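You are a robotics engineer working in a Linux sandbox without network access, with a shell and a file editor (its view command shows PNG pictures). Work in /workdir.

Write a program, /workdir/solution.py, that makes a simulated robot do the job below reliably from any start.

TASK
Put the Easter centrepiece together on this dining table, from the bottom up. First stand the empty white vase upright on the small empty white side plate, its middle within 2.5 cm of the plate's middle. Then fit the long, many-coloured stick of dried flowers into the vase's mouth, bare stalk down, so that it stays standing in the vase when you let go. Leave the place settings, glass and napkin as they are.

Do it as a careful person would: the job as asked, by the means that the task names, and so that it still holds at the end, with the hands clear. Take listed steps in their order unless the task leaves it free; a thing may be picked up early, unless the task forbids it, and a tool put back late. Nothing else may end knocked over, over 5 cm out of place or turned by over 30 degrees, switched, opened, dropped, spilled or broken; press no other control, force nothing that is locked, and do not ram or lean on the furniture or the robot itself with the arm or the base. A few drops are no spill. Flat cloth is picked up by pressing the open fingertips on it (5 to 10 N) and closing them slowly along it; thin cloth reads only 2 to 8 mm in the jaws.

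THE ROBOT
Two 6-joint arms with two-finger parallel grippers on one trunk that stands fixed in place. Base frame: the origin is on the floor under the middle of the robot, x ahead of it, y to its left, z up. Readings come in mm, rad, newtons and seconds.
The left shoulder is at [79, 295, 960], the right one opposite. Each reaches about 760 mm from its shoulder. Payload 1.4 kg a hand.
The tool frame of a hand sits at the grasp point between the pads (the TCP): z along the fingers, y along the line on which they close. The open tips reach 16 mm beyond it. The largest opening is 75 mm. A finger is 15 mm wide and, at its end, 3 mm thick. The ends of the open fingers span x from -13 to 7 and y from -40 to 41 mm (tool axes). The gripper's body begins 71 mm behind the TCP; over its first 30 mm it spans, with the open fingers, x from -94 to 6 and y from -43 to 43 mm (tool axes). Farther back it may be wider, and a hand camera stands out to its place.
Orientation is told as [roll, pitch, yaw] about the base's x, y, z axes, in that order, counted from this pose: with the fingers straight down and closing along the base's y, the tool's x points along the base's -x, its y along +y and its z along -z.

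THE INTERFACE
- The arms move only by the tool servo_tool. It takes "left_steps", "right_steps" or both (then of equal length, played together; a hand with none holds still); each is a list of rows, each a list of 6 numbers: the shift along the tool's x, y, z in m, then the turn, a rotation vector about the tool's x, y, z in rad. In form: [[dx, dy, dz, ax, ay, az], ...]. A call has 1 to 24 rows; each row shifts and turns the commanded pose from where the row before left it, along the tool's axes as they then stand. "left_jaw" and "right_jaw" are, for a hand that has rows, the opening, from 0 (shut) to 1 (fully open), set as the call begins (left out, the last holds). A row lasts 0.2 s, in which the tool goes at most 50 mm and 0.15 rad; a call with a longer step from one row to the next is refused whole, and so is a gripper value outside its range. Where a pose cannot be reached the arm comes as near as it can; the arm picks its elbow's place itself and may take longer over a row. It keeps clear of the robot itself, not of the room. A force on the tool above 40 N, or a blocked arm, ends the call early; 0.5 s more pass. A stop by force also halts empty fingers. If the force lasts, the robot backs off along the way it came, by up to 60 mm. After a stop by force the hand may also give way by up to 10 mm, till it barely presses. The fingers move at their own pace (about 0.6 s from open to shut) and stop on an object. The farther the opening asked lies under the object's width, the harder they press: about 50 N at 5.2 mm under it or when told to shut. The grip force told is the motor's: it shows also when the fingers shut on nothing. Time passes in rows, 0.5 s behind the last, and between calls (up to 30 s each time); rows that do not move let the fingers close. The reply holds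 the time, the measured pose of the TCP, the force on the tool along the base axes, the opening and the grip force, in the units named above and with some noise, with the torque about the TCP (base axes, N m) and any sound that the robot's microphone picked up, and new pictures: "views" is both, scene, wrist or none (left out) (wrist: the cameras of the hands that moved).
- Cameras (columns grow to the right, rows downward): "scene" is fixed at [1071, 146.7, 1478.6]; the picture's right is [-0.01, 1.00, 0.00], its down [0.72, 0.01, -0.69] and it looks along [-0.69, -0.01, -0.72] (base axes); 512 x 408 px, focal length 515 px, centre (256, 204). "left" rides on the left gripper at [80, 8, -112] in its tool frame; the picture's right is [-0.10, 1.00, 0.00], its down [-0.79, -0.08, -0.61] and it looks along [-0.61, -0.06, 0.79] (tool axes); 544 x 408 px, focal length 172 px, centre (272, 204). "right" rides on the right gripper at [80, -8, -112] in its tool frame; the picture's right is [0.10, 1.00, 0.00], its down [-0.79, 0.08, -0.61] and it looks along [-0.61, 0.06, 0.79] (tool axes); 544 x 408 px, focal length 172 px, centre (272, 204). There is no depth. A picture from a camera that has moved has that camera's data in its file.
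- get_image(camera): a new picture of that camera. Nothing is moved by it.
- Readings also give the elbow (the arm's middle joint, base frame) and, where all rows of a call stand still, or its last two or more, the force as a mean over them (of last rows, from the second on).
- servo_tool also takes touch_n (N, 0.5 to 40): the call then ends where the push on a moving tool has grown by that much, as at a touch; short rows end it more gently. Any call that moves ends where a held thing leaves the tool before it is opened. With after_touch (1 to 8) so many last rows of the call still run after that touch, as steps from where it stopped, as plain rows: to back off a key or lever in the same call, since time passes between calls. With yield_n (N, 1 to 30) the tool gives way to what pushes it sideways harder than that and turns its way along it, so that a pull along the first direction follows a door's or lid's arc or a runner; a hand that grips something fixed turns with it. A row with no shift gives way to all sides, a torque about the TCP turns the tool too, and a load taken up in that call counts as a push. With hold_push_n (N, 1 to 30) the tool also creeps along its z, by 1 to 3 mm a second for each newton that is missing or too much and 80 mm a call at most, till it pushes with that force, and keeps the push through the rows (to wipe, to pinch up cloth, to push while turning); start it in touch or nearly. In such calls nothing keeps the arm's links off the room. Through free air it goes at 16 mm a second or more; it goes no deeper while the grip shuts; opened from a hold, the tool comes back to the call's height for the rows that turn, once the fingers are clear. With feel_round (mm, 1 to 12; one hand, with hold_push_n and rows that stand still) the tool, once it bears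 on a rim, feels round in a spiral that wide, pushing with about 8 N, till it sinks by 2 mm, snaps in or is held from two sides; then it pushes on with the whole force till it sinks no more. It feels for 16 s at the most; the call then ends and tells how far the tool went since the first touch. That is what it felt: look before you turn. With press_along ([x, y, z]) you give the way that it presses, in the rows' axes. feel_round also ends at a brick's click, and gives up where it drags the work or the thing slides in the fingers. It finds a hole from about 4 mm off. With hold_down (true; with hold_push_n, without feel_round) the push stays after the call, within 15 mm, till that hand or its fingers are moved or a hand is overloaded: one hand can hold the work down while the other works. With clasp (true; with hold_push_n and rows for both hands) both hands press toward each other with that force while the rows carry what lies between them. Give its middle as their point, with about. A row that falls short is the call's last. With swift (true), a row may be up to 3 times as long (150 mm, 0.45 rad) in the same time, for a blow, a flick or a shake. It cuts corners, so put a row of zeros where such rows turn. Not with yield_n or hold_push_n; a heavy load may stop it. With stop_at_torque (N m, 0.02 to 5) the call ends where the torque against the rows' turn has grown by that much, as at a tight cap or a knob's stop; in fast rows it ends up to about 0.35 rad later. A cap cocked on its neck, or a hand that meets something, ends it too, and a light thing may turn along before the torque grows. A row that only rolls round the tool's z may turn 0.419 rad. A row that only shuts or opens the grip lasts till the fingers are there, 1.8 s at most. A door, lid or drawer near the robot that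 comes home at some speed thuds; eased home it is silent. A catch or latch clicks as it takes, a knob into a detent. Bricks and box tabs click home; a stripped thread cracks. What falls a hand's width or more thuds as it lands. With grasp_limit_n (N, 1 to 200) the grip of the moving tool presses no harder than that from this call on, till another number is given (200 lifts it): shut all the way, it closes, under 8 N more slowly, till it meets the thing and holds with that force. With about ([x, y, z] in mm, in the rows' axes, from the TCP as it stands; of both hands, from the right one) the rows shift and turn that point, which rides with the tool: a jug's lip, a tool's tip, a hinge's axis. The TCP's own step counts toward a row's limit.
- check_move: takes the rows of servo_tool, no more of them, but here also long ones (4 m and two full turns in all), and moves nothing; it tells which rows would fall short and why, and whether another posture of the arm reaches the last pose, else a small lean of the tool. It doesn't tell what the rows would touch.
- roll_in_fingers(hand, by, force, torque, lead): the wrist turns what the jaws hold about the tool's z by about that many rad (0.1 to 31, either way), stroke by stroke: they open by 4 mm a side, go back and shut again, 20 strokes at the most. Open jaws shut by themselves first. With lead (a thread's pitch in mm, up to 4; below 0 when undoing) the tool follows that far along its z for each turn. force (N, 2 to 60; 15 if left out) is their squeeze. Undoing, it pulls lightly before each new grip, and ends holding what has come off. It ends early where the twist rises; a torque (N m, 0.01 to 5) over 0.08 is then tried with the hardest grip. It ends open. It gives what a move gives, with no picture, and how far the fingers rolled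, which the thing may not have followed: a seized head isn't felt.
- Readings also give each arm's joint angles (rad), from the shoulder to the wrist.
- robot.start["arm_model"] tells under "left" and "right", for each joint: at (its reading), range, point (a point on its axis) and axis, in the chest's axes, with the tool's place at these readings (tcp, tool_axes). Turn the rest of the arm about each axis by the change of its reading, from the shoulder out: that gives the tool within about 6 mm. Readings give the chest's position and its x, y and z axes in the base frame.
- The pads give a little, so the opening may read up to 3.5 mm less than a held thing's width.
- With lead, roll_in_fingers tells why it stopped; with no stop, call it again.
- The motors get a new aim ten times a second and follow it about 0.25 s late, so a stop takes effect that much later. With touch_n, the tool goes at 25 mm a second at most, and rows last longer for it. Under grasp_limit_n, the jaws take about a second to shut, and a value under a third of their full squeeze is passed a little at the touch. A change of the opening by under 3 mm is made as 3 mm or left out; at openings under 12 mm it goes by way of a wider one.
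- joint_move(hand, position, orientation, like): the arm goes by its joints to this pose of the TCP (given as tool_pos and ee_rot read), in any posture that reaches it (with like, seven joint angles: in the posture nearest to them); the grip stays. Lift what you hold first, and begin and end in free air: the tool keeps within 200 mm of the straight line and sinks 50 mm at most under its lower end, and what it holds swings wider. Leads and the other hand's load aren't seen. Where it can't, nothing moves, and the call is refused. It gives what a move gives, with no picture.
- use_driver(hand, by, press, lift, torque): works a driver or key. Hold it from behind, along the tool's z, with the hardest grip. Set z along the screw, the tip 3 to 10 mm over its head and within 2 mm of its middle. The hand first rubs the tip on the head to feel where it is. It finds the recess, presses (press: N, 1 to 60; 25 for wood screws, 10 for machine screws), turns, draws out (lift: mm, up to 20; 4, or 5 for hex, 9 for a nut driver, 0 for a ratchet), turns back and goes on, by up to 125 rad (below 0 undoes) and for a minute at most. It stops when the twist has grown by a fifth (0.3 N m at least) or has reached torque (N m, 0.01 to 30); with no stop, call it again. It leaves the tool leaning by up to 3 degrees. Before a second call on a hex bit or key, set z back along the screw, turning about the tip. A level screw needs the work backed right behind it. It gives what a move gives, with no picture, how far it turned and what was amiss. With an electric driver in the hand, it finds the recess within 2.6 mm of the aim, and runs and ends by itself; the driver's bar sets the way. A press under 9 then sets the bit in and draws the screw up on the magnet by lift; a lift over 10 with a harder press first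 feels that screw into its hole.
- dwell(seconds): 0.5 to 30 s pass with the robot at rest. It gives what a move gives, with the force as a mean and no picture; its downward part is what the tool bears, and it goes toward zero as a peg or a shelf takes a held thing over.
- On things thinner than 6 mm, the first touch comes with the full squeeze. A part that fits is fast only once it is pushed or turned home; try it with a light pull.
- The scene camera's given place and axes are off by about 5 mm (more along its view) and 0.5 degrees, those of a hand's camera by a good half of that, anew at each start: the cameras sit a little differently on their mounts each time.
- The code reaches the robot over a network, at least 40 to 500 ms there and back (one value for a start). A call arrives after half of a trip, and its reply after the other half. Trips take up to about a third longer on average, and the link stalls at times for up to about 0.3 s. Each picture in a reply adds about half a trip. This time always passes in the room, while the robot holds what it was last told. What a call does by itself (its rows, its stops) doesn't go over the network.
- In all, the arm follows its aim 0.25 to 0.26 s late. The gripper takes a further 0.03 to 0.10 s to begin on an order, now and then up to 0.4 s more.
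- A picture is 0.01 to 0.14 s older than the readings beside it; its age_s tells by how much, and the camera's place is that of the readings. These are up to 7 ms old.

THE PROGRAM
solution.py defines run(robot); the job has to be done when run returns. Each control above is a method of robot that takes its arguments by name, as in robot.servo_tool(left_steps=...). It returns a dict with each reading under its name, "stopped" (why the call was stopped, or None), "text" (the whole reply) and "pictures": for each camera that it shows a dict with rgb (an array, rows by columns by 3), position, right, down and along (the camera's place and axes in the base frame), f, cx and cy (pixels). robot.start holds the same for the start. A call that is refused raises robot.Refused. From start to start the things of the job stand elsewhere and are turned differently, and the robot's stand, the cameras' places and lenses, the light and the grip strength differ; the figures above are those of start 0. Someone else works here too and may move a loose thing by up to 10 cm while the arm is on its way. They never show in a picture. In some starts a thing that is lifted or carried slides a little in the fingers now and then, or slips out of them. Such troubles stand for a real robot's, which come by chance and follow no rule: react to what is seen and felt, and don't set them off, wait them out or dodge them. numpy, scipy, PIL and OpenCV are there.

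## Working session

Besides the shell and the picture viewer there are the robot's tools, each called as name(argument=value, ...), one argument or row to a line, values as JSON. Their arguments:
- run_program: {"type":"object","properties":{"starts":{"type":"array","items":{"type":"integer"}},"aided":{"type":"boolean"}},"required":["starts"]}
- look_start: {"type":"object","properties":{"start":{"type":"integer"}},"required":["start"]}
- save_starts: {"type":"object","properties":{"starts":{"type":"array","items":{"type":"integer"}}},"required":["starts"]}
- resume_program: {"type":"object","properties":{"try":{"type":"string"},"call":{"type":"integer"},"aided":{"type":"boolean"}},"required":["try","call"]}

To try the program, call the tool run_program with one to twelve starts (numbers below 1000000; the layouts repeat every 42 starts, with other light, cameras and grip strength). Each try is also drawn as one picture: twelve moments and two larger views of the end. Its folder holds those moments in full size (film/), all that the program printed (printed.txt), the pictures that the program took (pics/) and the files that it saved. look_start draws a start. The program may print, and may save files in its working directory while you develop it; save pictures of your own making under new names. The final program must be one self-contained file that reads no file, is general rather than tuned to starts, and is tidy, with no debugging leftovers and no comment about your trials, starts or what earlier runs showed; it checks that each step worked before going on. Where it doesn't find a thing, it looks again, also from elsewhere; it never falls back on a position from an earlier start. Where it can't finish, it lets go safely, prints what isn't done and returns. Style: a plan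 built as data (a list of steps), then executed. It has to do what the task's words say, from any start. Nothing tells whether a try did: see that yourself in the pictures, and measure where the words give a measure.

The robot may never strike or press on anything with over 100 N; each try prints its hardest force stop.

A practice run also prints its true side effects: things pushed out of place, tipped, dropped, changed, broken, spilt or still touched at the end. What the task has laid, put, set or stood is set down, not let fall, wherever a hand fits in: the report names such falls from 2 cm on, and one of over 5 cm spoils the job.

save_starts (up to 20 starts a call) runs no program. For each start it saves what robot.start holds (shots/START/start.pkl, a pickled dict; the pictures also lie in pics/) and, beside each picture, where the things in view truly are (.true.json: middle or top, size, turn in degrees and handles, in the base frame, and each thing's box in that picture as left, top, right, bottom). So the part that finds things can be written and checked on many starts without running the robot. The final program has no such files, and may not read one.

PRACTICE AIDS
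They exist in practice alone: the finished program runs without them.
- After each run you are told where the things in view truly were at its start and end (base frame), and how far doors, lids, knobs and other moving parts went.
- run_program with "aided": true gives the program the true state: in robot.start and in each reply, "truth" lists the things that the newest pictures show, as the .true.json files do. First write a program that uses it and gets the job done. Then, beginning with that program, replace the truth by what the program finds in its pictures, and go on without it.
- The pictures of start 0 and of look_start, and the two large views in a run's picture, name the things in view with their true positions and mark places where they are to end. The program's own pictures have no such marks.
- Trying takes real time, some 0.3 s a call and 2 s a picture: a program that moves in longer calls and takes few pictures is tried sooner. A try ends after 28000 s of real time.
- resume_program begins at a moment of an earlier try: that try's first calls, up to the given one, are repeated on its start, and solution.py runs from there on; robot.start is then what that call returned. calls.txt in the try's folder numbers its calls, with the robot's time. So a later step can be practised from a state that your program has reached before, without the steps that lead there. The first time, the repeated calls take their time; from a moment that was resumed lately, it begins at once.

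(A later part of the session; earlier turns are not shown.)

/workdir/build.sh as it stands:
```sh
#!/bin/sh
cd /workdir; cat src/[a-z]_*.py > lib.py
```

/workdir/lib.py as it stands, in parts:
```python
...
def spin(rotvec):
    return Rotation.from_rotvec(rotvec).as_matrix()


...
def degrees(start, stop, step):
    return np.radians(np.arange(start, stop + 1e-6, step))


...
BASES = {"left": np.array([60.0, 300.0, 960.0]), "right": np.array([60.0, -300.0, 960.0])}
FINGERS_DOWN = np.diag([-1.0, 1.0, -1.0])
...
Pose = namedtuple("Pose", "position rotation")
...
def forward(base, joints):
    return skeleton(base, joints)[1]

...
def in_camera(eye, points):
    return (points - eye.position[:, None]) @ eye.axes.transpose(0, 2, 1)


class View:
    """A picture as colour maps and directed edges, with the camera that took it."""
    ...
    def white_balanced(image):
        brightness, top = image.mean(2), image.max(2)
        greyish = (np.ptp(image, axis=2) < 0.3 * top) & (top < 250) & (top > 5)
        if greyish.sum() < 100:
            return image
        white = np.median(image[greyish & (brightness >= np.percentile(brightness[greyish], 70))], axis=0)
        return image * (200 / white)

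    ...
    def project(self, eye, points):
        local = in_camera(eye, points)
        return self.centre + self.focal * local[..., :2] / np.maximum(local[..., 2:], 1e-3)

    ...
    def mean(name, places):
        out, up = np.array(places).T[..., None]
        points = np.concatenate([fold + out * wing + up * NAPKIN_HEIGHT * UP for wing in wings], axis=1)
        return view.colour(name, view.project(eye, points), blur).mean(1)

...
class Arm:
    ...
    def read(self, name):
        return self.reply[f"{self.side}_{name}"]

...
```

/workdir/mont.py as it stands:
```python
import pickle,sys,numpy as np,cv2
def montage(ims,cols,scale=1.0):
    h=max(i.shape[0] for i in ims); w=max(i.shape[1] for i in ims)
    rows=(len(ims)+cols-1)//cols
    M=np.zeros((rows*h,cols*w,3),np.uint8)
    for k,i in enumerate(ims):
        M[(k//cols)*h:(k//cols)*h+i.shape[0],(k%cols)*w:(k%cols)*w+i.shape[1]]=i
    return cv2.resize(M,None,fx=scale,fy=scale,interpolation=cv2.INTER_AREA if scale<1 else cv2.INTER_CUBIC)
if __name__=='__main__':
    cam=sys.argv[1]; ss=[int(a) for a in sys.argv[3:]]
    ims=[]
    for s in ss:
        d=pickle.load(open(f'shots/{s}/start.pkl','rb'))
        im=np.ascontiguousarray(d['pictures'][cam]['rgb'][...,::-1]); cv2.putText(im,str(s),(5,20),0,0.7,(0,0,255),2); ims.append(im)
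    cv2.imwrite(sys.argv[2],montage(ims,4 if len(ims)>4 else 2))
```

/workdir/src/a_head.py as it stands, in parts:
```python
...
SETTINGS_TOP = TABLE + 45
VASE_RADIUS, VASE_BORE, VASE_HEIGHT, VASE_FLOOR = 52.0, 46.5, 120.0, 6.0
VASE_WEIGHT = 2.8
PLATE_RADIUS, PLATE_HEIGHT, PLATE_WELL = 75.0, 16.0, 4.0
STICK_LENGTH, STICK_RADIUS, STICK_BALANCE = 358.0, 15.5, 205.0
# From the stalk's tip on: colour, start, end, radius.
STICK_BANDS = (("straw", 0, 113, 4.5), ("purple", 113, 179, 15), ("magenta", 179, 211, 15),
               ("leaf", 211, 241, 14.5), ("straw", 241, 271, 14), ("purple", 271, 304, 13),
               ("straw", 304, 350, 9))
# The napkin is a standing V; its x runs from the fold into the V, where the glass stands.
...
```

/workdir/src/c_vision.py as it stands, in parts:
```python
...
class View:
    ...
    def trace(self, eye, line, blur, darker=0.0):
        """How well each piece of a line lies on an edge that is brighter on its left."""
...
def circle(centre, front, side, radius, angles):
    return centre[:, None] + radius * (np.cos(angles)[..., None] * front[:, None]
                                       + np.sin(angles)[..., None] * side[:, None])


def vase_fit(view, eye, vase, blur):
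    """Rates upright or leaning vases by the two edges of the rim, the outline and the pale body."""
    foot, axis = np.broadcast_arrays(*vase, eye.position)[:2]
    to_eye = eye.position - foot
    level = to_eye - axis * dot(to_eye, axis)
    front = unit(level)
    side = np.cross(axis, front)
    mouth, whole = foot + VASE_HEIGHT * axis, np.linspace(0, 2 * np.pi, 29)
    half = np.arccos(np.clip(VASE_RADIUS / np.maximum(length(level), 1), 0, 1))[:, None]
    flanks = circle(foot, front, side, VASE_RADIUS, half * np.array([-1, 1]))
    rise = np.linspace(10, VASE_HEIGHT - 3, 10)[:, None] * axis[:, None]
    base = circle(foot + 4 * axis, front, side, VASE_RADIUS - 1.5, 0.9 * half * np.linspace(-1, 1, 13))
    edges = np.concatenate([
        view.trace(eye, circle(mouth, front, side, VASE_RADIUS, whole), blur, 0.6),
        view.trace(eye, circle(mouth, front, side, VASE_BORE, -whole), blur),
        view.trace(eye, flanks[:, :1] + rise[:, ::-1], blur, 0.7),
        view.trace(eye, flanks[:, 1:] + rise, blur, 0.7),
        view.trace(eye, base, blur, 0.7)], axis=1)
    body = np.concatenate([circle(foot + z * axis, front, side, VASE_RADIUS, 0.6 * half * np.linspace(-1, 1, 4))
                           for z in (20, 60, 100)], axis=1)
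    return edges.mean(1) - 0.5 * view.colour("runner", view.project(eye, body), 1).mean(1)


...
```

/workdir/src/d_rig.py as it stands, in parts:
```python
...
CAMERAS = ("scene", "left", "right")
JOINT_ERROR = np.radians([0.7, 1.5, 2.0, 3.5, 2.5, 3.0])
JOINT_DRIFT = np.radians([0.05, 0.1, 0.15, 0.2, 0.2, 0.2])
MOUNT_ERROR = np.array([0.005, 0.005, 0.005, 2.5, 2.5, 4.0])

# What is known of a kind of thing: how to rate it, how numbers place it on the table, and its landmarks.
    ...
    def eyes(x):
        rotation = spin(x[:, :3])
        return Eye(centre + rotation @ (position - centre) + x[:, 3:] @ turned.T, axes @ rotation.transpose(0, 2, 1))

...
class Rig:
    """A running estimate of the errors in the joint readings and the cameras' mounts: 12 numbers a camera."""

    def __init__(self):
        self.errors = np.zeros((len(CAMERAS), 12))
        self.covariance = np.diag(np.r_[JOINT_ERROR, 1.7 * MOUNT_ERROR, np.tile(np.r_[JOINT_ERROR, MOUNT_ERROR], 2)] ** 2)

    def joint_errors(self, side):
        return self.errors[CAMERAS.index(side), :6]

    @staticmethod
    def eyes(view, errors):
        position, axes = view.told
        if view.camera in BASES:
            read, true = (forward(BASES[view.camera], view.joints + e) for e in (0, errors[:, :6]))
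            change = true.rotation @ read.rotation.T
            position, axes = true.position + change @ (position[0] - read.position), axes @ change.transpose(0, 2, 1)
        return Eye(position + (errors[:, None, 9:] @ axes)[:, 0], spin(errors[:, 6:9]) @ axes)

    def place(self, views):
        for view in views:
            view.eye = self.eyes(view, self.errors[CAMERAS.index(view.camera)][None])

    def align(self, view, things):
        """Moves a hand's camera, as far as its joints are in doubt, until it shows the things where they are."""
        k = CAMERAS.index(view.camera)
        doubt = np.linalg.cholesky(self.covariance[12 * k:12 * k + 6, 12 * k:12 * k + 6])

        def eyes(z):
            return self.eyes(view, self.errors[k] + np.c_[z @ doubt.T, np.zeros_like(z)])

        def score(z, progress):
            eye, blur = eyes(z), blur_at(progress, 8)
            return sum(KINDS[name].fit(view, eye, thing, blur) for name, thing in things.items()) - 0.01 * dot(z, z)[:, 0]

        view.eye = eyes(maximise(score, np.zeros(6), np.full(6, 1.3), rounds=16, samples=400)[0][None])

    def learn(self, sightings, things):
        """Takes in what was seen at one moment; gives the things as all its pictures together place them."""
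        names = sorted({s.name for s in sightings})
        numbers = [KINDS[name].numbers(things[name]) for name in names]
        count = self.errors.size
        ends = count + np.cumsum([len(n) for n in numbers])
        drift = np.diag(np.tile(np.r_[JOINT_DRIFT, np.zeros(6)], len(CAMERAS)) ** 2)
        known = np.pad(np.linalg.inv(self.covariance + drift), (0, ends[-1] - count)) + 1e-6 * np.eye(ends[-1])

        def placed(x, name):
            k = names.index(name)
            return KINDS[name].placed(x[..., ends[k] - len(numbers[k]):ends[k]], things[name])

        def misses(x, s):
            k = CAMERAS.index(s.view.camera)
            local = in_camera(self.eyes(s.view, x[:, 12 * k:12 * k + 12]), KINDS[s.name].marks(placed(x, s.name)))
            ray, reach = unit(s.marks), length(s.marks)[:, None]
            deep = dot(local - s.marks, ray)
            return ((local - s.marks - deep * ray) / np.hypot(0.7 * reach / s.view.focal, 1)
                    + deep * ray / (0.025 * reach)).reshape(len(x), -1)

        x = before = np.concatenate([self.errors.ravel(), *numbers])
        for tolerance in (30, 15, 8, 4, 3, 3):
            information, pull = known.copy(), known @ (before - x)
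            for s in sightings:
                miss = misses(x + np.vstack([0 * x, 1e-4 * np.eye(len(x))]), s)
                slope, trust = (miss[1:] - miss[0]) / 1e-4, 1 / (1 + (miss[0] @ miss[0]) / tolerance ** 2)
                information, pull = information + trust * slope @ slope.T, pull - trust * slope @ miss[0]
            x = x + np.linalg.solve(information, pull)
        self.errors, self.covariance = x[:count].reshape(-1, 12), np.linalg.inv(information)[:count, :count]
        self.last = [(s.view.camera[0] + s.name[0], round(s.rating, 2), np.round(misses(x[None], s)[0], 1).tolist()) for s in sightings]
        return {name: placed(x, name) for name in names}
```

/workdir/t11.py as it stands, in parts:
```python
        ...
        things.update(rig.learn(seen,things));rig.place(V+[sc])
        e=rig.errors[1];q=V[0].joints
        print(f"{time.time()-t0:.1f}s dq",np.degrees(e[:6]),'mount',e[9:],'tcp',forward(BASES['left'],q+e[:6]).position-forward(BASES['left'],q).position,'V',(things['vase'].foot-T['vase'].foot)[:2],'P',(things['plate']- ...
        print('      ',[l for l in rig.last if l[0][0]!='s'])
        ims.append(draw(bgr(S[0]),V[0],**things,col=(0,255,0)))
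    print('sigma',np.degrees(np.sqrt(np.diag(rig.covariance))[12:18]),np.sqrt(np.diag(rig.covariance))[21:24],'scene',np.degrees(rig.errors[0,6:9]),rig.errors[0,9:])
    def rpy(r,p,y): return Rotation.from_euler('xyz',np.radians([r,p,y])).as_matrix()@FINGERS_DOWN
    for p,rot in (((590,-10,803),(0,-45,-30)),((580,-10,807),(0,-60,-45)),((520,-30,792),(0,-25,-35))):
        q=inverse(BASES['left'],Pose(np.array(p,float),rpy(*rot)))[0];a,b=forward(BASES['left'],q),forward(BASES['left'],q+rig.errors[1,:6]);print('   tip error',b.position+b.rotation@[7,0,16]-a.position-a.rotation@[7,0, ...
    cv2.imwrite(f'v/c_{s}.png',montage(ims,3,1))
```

```bash
cd /workdir && python3 - <<'E'
s=open('src/a_head.py').read()
s=s.replace("VASE_RADIUS, VASE_BORE, VASE_HEIGHT, VASE_FLOOR = 52.0, 46.5, 120.0, 6.0","VASE_RADIUS, VASE_FOOT, VASE_BORE, VASE_HEIGHT, VASE_FLOOR = 52.3, 47.5, 47.0, 120.0, 6.0")
s=s.replace("= 75.0, 16.0, 4.0","= 76.0, 16.0, 4.0")
s=s.replace('''("purple", 113, 179, 15), ("magenta", 179, 211, 15),
               ("leaf", 211, 241, 14.5), ("straw", 241, 271, 14), ("purple", 271, 304, 13),
               ("straw", 304, 350, 9))''','''("purple", 113, 179, 15), ("magenta", 179, 212, 15),
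               ("leaf", 212, 242, 14.5), ("straw", 242, 274, 14), ("purple", 274, 306, 13),
               ("straw", 306, 353, 9))''')
open('src/a_head.py','w').write(s)
s=open('src/c_vision.py').read()
a=s.index('    flanks = circle(foot');b=s.index('    body = np.concatenate([circle(foot + z')
s=s[:a]+'''    low, high = (circle(centre, front, side, radius, half * np.array([-1, 1]))
                 for centre, radius in ((foot, VASE_FOOT), (mouth, VASE_RADIUS)))
    flanks = low[:, :, None] + np.linspace(0.08, 0.97, 10)[:, None] * (high - low)[:, :, None]
    base = circle(foot + 4 * axis, front, side, VASE_FOOT, 0.9 * half * np.linspace(-1, 1, 13))
    edges = np.concatenate([
        view.trace(eye, circle(mouth, front, side, VASE_RADIUS, whole), blur, 0.6),
        view.trace(eye, circle(mouth, front, side, VASE_BORE, -whole), blur),
        view.trace(eye, flanks[:, 0, ::-1], blur, 0.7),
        view.trace(eye, flanks[:, 1], blur, 0.7),
        view.trace(eye, base, blur, 0.7)], axis=1)
'''+s[b:]
open('src/c_vision.py','w').write(s)
E
sh build.sh; python3 t11.py 48 2 | cut -c1-200
```

```text
start 48
0.7s dq [0.4 0.9 1.5 2.4 3.1 1.8] mount [0.5 0.1 1.1] tcp [ -3.9  16.4 -10.2] V [-0.3  0.3] P [ 7.  -1.5] S [ 4.4 -1.1]
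       [('lp', 0.76, [-0.8, -0.2, -0.2]), ('ls', 0.71, [0.7, -0.3, 0.4, 0.2, 0.3, 0.5]), ('rp', 0.92, [0.8, -0.2, 0.6]), ('rs', 0.72, [-0.8, 0.6, -0.2, -0.4, -0.3, -0.5])]
0.4s dq [-0.4  0.7  1.2  5.3  2.2  1.6] mount [-0.2  2.1  0.2] tcp [-23.6   8.6 -17.3] V [-10.8   5.4] P [-11.1   0.9] S [-11.2   3.3]
       [('lv', 0.5, [-1.7, -0.5, -1.2, 0.2, -0.5, -0.7])]
0.4s dq [-1.   1.3  1.4  5.5  2.4  2.9] mount [-0.3  3.3 -3.4] tcp [-24.1   1.1 -31.4] V [-9.3  5.9] P [-9.8  1. ] S [-10.4   4. ]
       [('lv', 0.72, [-0.9, -0.9, -1.6, 0.2, 0.0, -0.5])]
0.4s dq [-0.7  1.2  1.3  5.6  2.   2.5] mount [-0.1  3.8 -3.9] tcp [-21.6   0.3 -39.7] V [-10.9   3.7] P [-9.8 -0.3] S [-10.4   2.6]
       [('lv', 0.7, [0.1, -0.2, -0.9, 0.9, 0.6, 0.1])]
0.4s dq [-0.6  1.3  1.3  5.3  1.7  2.3] mount [ 0.4  4.  -3.7] tcp [-23.6   6.9 -31.5] V [-11.1   3.6] P [-9.7 -1. ] S [-9.9  1.9]
       [('lv', 0.7, [-0.4, 0.3, 0.5, 0.5, -0.2, -0.2])]
0.4s dq [-0.3  1.4  1.   5.9  0.6  1.7] mount [ 2.   5.4 -3.5] tcp [-26.4  10.3 -17.6] V [-12.9   5.3] P [-10.4   2.2] S [-12.4   3.3]
       [('lv', 0.83, [0.1, 0.5, 0.3, -0.1, 0.1, 0.1]), ('lp', 0.86, [-0.2, 1.0, 0.1]), ('ls', 0.66, [0.3, 0.2, -0.5, -0.0, 0.1, -0.3])]
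0.4s dq [-0.3  1.4  1.2  6.1  0.5  1.7] mount [ 2.2  6.1 -3. ] tcp [-24.1  10.8 -21.8] V [-13.    4.4] P [-10.9   1. ] S [-14.3   3. ]
       [('lv', 0.48, [0.3, -0.2, 0.0, 0.3, -0.5, 0.0]), ('lp', 0.59, [-0.2, 0.1, -0.5]), ('ls', 0.62, [-0.0, 0.3, 0.2, 0.0, 0.3, 0.3])]
0.4s dq [-0.3  1.4  1.3  6.2  0.2  1.5] mount [ 2.2  5.9 -3.4] tcp [-26.9   5.8 -25.9] V [-13.7   5.9] P [-13.2   0.6] S [-13.8   3.5]
       [('lv', 0.68, [-0.6, -1.1, -0.8, -0.2, -0.3, -0.4])]
0.4s dq [-0.4  1.8  0.5  6.3  0.5  1.9] mount [ 2.8  5.8 -3.1] tcp [-25.5   4.  -21.8] V [-13.7   3.3] P [-11.4  -0.5] S [-12.1   2.5]
       [('lv', 0.5, [0.6, 0.2, 0.1, 1.2, 0.6, 0.3])]
sigma [0.4 0.8 1.2 0.9 0.5 0.5] [1.7 1.9 1.7] scene [-0.4  0.3  0.5] [ 0.8 -8.5 -0.1]
   tip error [-31.1  13.4 -35.3]
   tip error [-28.4  10.  -40.7]
   tip error [-32.3  18.5 -23.6]
start 2
0.7s dq [ 0.4 -1.2 -1.  -1.4  1.3  1.5] mount [ 0.8 -0.  -0.7] tcp [10.7  2.5  7.7] V [6.3 2. ] P [ 6.9 -2.8] S [4.1 0.1]
       [('lv', 0.43, [-0.4, 0.1, 0.1, 0.2, -0.0, 0.0]), ('lp', 0.51, [0.7, 1.3, -0.9]), ('ls', 0.38, [0.1, -0.5, 0.0, 0.1, -0.5, -0.1]), ('rv', 0.45, [-0.6, -0.1, -0.3, -0.1, -0.0, -0.7]), ('rp', 0.73
0.4s dq [-0.1 -1.3 -0.7 -1.7  1.4  2.7] mount [ 0.9 -0.3 -1.5] tcp [ 7.7 -1.  16.1] V [6.5 2.6] P [ 8.1 -1.9] S [2.3 1.2]
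       [('lv', 0.76, [-0.1, 0.0, 0.5, 0.3, -0.5, 0.3]), ('lp', 0.63, [-0.3, 0.2, -0.2])]
0.4s dq [-0.2 -0.9 -0.5 -2.3  1.4  2.8] mount [ 0.9 -0.6 -3.3] tcp [ 8.6 -1.7 17.9] V [8.4 2.1] P [ 9. -3.] S [3.5 0.8]
       [('lv', 0.78, [-0.1, -0.0, 0.4, 0.1, -0.7, -0.3])]
0.4s dq [-0.2 -0.7 -0.4 -2.5  1.3  2.6] mount [ 1.  -0.9 -4.3] tcp [ 7.6 -1.2 19.7] V [8.2 0.3] P [ 8.7 -3.6] S [ 3.3 -0.2]
       [('lv', 0.43, [0.2, -0.1, 0.2, 0.1, -0.4, 0.0])]
0.4s dq [-0.2 -0.8 -0.4 -2.5  1.3  2.6] mount [ 1.  -1.  -4.4] tcp [ 8.5 -3.2 15. ] V [8.1 1.1] P [ 8.3 -3.3] S [ 3.  -0.1]
       []
0.4s dq [-0.2 -0.8 -0.2 -3.3  1.1  2.5] mount [ 2.4 -0.8 -4.9] tcp [11.6 -3.6  8. ] V [9.8 2.4] P [ 7.8 -0.4] S [4.8 1.5]
       [('lp', 0.92, [0.6, 0.1, 0.6]), ('ls', 0.53, [-0.2, 0.0, 0.1, -0.1, -0.2, 0.0])]
0.4s dq [-0.2 -0.8 -0.3 -2.8  1.   2.4] mount [ 3.2 -1.  -5.4] tcp [11.3 -5.8 11.9] V [8.6 2.7] P [ 7.9 -0.8] S [4.3 0.2]
       [('lp', 0.94, [-0.2, -0.5, 0.2]), ('ls', 0.69, [0.3, 0.9, -0.3, -0.1, -0.0, -0.7])]
0.3s dq [-0.3 -0.9 -0.3 -3.   1.1  2.4] mount [ 3.2 -1.1 -5.2] tcp [12.1 -4.2 14.1] V [9.2 2.2] P [ 8.  -1.8] S [4.1 1.3]
       [('lv', 0.65, [-0.1, 0.2, 0.3, 0.2, 0.0, 0.0]), ('lp', 0.5, [-0.0, -0.3, 0.4])]
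0.4s dq [-0.3 -0.9 -0.4 -2.9  1.   2.4] mount [ 3.2 -0.9 -5.5] tcp [11.5 -4.6 13.5] V [9. 2.] P [ 8.6 -0.7] S [3.8 1.1]
       [('lv', 0.79, [0.1, 0.2, 0.0, -0.0, 0.2, -0.0]), ('lp', 0.63, [-0.7, -0.1, -0.4])]
sigma [0.4 0.8 1.2 0.9 0.4 0.5] [1.8 1.9 1.7] scene [-0.1 -0.1 -0. ] [  2.6  -0.  -10.6]
   tip error [ 12.  -10.1  19.8]
   tip error [10.2 -8.2 21.6]
   tip error [ 13.  -12.2  14.3]
```

```bash
cd /workdir && cat > t14.py <<'E'
import pickle,sys,glob,time
from devvis import *
from mont import montage
np.set_printoptions(precision=1,suppress=True,linewidth=170)
ims=[]
for c in ('left','right'):
    G=[];L=[]
    for s in range(60):
        d=pickle.load(open(f'shots/{s}/start.pkl','rb'))
        P=Pose(np.array(d[c+'_tool_pos']),Rotation.from_euler('xyz',d[c+'_ee_rot']).as_matrix()@FINGERS_DOWN)
        v=View(c,d['pictures'][c]);g=View.white_balanced(d['pictures'][c]['rgb'].astype(np.float32)).max(2);G.append(np.clip(g,0,90));L.append((v.eye.position[0]-P.position)@P.rotation)
    print(c,np.mean(L,0),np.std(L,0),v.focal)
    k=4;im=cv2.resize(cv2.cvtColor((np.mean(G,0)*2.8).astype(np.uint8),cv2.COLOR_GRAY2BGR),None,fx=k,fy=k,interpolation=cv2.INTER_CUBIC)
    for g in (-1,1):
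        for pts in ([(7,g*37.5,-62),(7,g*37.5,16),(-6,g*37.5,16),(-14,g*37.5,0),(-35,g*37.5,-20),(-65,g*37.5,-40)],[(7,g*37.5,16),(7,g*40.5,16),(7,g*42.5,0),(7,g*49.5,-20),(7,g*59.5,-40),(7,g*65.5,-52)]):
            px=(v.project(v.eye,(P.position+np.array(pts)@P.rotation.T)[None])[0]+.5)*k-.5
            cv2.polylines(im,[(px*16).astype(np.int32)],False,(0,0,255),1,cv2.LINE_AA,4)
    ims.append(im[150*k:310*k,130*k:415*k])
cv2.imwrite('v/c.png',montage(ims,1,1))
E
python3 t14.py
```

```text
left [  80.7    6.  -111.7] [0.3 0.2 0.2] 172.0
right [  80.4   -7.1 -111.5] [0.2 0.2 0.2] 172.0
```

View /workdir/v/c.png

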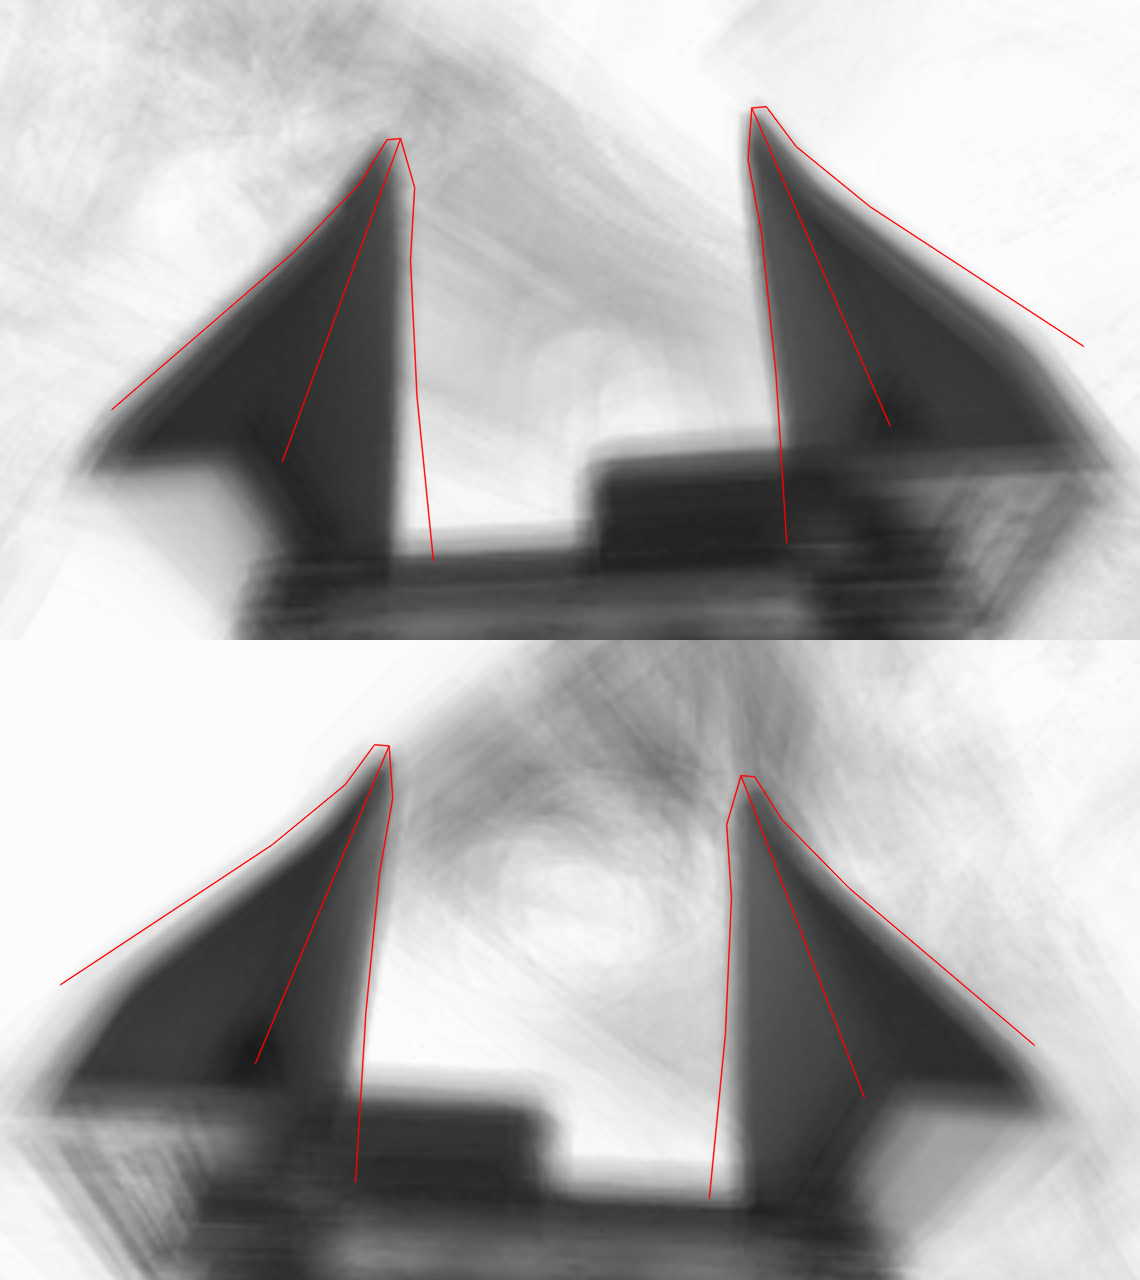

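```bash
cd /workdir && python3 - <<'E'
s=open('src/d_rig.py').read()
s=s.replace('''JOINT_ERROR = np.radians([0.7, 1.5, 2.0, 3.5, 2.5, 3.0])
JOINT_DRIFT = np.radians([0.05, 0.1, 0.15, 0.2, 0.2, 0.2])
MOUNT_ERROR = np.array([0.005, 0.005, 0.005, 2.5, 2.5, 4.0])
''','''# A camera's errors: its arm's six joint readings, the arm's place, the turn and the shift of its mount.
JOINTS, ARM_SHIFT, MOUNT_TURN, MOUNT_SHIFT, ERRORS = slice(0, 6), slice(6, 9), slice(9, 12), slice(12, 15), 15
HAND_ERRORS = np.r_[np.radians([0.7, 1.5, 2.0, 3.5, 2.5, 3.0]), 6, 6, 5, 0.005, 0.005, 0.005, 1.5, 1, 1]
SCENE_ERRORS = np.r_[HAND_ERRORS[:9], 0.008, 0.008, 0.008, 4, 4, 8]
DRIFT = np.r_[np.radians([0.05, 0.1, 0.15, 0.2, 0.2, 0.2]), np.zeros(9)]
''')
s=s.replace('''        self.errors = np.zeros((len(CAMERAS), 12))
        self.covariance = np.diag(np.r_[JOINT_ERROR, 1.7 * MOUNT_ERROR, np.tile(np.r_[JOINT_ERROR, MOUNT_ERROR], 2)] ** 2)

    def joint_errors(self, side):
        return self.errors[CAMERAS.index(side), :6]
''','''        self.errors = np.zeros(len(CAMERAS) * ERRORS)
        self.covariance = np.diag(np.r_[SCENE_ERRORS, HAND_ERRORS, HAND_ERRORS] ** 2)

    @staticmethod
    def part(camera):
        return np.arange(ERRORS) + ERRORS * CAMERAS.index(camera)

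    def errors_of(self, camera):
        return self.errors[self.part(camera)]
''')
s=s.replace('''            read, true = (forward(BASES[view.camera], view.joints + e) for e in (0, errors[:, :6]))
''','''            read = forward(BASES[view.camera], view.joints)
            true = forward(BASES[view.camera] + errors[:, ARM_SHIFT], view.joints + errors[:, JOINTS])
''')
s=s.replace("errors[:, None, 9:] @ axes)[:, 0], spin(errors[:, 6:9])","errors[:, None, MOUNT_SHIFT] @ axes)[:, 0], spin(errors[:, MOUNT_TURN])")
s=s.replace("self.errors[CAMERAS.index(view.camera)][None]","self.errors_of(view.camera)[None]")
s=s.replace('''        k = CAMERAS.index(view.camera)
        doubt = np.linalg.cholesky(self.covariance[12 * k:12 * k + 6, 12 * k:12 * k + 6])
''','''        part = self.part(view.camera)
        doubt = np.linalg.cholesky(self.covariance[np.ix_(part, part)])[:, JOINTS]
''')
s=s.replace("self.errors[k] + np.c_[z @ doubt.T, np.zeros_like(z)]","self.errors[part] + z @ doubt.T")
s=s.replace("np.tile(np.r_[JOINT_DRIFT, np.zeros(6)], len(CAMERAS))","np.tile(DRIFT, len(CAMERAS))")
s=s.replace('''            k = CAMERAS.index(s.view.camera)
            local = in_camera(self.eyes(s.view, x[:, 12 * k:12 * k + 12]), ''','''            local = in_camera(self.eyes(s.view, x[:, self.part(s.view.camera)]), ''')
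s=s.replace("self.errors.ravel()","self.errors").replace("x[:count].reshape(-1, 12)","x[:count]")
s=s.replace(": 12 numbers a camera","")
open('src/d_rig.py','w').write(s)
t=open('t11.py').read()
t=t.replace("e=rig.errors[1]","e=rig.errors_of('left')").replace("'mount',e[9:]","'base',e[6:9],'mount',e[12:]").replace("forward(BASES['left'],q+e[:6])","forward(BASES['left']+e[6:9],q+e[:6])").replace("forward(BASES['left'],q+rig.errors[1,:6])","forward(BASES['left']+e[6:9],q+e[:6])")
t=t.replace("np.degrees(np.sqrt(np.diag(rig.covariance))[12:18]),np.sqrt(np.diag(rig.covariance))[21:24],'scene',np.degrees(rig.errors[0,6:9]),rig.errors[0,9:]","np.degrees(np.sqrt(np.diag(rig.covariance))[15:21]),'scene',np.degrees(rig.errors[9:12]),rig.errors[12:15]")
open('t11.py','w').write(t)
E
sh build.sh; python3 t11.py 48 7 | cut -c1-200
```

```text
start 48
0.8s dq [0.3 0.9 1.5 2.3 2.9 1.8] base [ 2.   2.6 -1.1] mount [0.2 0.  0.1] tcp [ -2.2  18.3 -11.1] V [0.3 0.7] P [ 7.6 -0.9] S [ 5.  -0.6]
       [('lp', 0.76, [-0.9, -0.2, -0.1]), ('ls', 0.71, [0.7, -0.2, 0.3, 0.2, 0.3, 0.5]), ('rp', 0.92, [0.8, -0.2, 0.6]), ('rs', 0.72, [-0.8, 0.5, -0.1, -0.4, -0.3, -0.5])]
0.4s dq [-0.4  0.5  1.2  5.9  2.   1.4] base [ 9.  -1.7  0.8] mount [-0.1  0.3 -0. ] tcp [-17.3   7.3 -15.7] V [-8.4  5.1] P [-8.1  1.3] S [-8.   3.4]
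       [('lv', 0.5, [-1.4, -0.6, -1.0, 0.1, -0.2, -0.5])]
0.4s dq [-0.9  0.9  1.2  6.5  2.3  2.6] base [ 7.8 -2.9  2.1] mount [-0.1  0.5 -0.3] tcp [-19.3  -0.5 -27.2] V [-6.6  5.7] P [-6.7  1.8] S [-7.2  4.2]
       [('lv', 0.72, [-1.0, -1.0, -2.0, 0.4, -0.1, -1.0])]
0.4s dq [-0.7  0.9  1.5  6.3  2.   2.2] base [ 7.5 -1.7  3. ] mount [-0.1  0.7 -0.4] tcp [-16.9  -1.  -36.1] V [-6.5  3.7] P [-6.   0.6] S [-6.1  3.1]
       [('lv', 0.69, [0.3, -0.3, -1.2, 0.9, 0.7, -0.5])]
0.4s dq [-0.6  0.8  1.6  6.1  1.8  2. ] base [ 8.3 -1.5  3.1] mount [ 0.   0.7 -0.5] tcp [-18.7   7.6 -26.8] V [-7.2  3.7] P [-5.5  0.1] S [-5.7  2.6]
       [('lv', 0.69, [-0.3, 0.4, 0.3, 0.5, -0.2, -0.4])]
0.4s dq [-0.3  0.8  1.8  6.   0.7  1.5] base [ 9.8 -1.8  4.7] mount [ 0.8  0.9 -0.6] tcp [-19.3  10.  -12. ] V [-7.9  5. ] P [-5.6  2.8] S [-7.1  3.6]
       [('lv', 0.83, [0.2, 0.7, 0.3, -0.0, 0.1, -0.1]), ('lp', 0.85, [-0.2, 0.7, 0.6]), ('ls', 0.66, [0.3, 0.0, -0.2, 0.0, -0.0, -0.1])]
0.4s dq [-0.3  0.7  2.   6.2  0.7  1.4] base [10.2 -1.5  4.8] mount [ 1.1  1.2 -0.3] tcp [-17.3  11.7 -16.5] V [-7.6  4. ] P [-5.5  1.8] S [-8.7  3.1]
       [('lv', 0.47, [0.3, -0.2, -0.0, 0.6, -0.3, 0.1]), ('lp', 0.59, [-0.2, 0.2, -0.6]), ('ls', 0.62, [0.1, 0.4, 0.2, 0.1, 0.3, 0.3])]
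0.4s dq [-0.3  0.7  2.2  6.4  0.4  1.3] base [11.  -1.7  4.5] mount [ 1.1  1.1 -0.5] tcp [-19.5   6.  -20.3] V [-7.9  5.1] P [-6.9  0.9] S [-7.2  3.3]
       [('lv', 0.68, [-0.8, -1.2, -0.8, 0.0, -0.1, -0.2])]
0.4s dq [-0.4  1.2  1.2  6.3  0.6  1.8] base [10.2 -1.2  4.9] mount [ 1.5  1.1 -0.4] tcp [-18.2   3.9 -16.6] V [-8.1  2.8] P [-5.5 -0.3] S [-6.1  2.3]
       [('lv', 0.5, [0.5, 0.3, -0.0, 1.0, 0.9, 0.2])]
sigma [0.4 0.8 1.3 1.  0.5 0.5] scene [-0.4  0.3  0.4] [ 0.4 -5.4 -4. ]
   tip error [-22.8  13.6 -28.9]
   tip error [-20.2  10.1 -34.5]
   tip error [-23.5  18.7 -16.9]
start 7
0.7s dq [ 0.4 -0.7 -0.4  1.3  1.   4.9] base [-0.4  2.7  1.1] mount [ 0.2  0.  -0. ] tcp [-2.6  5.4  6.1] V [-2.1  6.9] P [-2.8  4. ] S [-5.6  4.1]
       [('lv', 0.61, [0.1, -0.0, 0.1, -0.1, 0.1, 0.2]), ('lp', 0.61, [0.7, 0.9, -0.5]), ('ls', 0.36, [0.0, -0.4, -0.1, -0.1, -0.3, -0.1]), ('rp', 0.88, [-0.1, 0.0, 0.0])]
0.4s dq [ 0.1 -0.6 -0.4  1.5  1.1  5.6] base [-0.9  2.9  1. ] mount [ 0.2  0.  -0.2] tcp [-5.1  3.6  6. ] V [-1.7  8.7] P [-1.5  5.5] S [-6.6  4.9]
       [('lv', 0.81, [-0.2, -0.0, 0.3, 0.1, -0.5, 0.2]), ('lp', 0.63, [-0.2, -0.0, -0.3])]
0.4s dq [ 0.1 -0.2 -0.5  1.   0.9  5.5] base [-2.   3.7  1. ] mount [ 0.2 -0.  -0.3] tcp [-3.6  3.5  3.6] V [-0.5  6.4] P [-0.7  3.5] S [-5.2  3.1]
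       [('lv', 0.71, [0.1, -0.2, 0.4, 0.1, -0.7, 0.1])]
0.4s dq [ 0.1  0.1 -0.6  0.9  0.8  5.3] base [-2.3  4.1  0.9] mount [ 0.3 -0.1 -0.4] tcp [-2.9  3.6  1.1] V [-0.1  6. ] P [-0.4  3. ] S [-4.9  2.6]
       [('lv', 0.47, [0.5, -0.2, 0.3, -0.3, -0.5, -0.1])]
0.4s dq [ 0.3 -0.  -0.7  1.3  1.4  5.6] base [-1.8  3.5  0.4] mount [-0.2 -0.2 -0.7] tcp [-4.1  7.5  1.8] V [0.4 6.7] P [-1.   4.3] S [-5.  4.]
       [('lv', 0.42, [-0.7, -0.2, -0.8, 0.3, 0.7, -0.7]), ('lp', 0.66, [0.3, 0.1, 0.3])]
0.4s dq [ 0.3 -0.1 -0.6  1.   1.3  5.5] base [-1.9  3.6  1.2] mount [-0.2 -0.2 -1. ] tcp [-6.1  9.8  4.1] V [-0.4  7.1] P [-1.2  4.4] S [-4.9  4.4]
       [('lv', 0.44, [0.2, 0.1, -0.2, 0.3, 0.2, -0.2]), ('lp', 0.89, [0.6, 0.3, 0.3]), ('ls', 0.58, [-0.3, 0.3, -0.0, -0.6, -0.1, -0.2])]
0.4s dq [ 0.2 -0.1 -0.7  1.1  1.2  5.5] base [-1.8  4.1  1.1] mount [-0.1 -0.3 -1.1] tcp [0.7 6.3 5.4] V [0.2 7.9] P [-0.5  4.3] S [-4.9  3.6]
       [('lv', 0.6, [-0.3, -0.0, 0.1, 0.2, -0.1, 0.0]), ('lp', 0.89, [-0.3, -0.2, 0.3]), ('ls', 0.6, [0.2, 0.6, -0.2, 0.1, -0.1, -0.7])]
0.4s dq [ 0.2 -0.2 -0.6  1.   1.1  5.6] base [-1.7  4.4  1.2] mount [-0.1 -0.3 -1.1] tcp [-0.4  6.2  5.8] V [-0.2  8.6] P [-0.7  4. ] S [-5.4  3.7]
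       [('lv', 0.86, [-0.3, 0.0, 0.3, -0.2, -0.3, 0.2])]
0.4s dq [ 0.2 -0.3 -0.5  1.   0.8  5.5] base [-1.4  4.3  1. ] mount [-0.2 -0.2 -1.2] tcp [-3.   4.6  4.7] V [-0.4  8.4] P [-0.7  4.5] S [-6.   3.7]
       [('lv', 0.81, [-0.3, 0.1, 0.5, -0.1, -0.3, 0.4]), ('lp', 0.64, [-0.5, -0.2, -0.1])]
sigma [0.4 0.8 1.3 1.  0.3 0.5] scene [-0.1 -0.1  0. ] [ 0.4  0.2 -5.6]
   tip error [-1.5  4.3  4.9]
   tip error [-1.5  4.4  3.9]
   tip error [-2.1  4.5  5.4]
```

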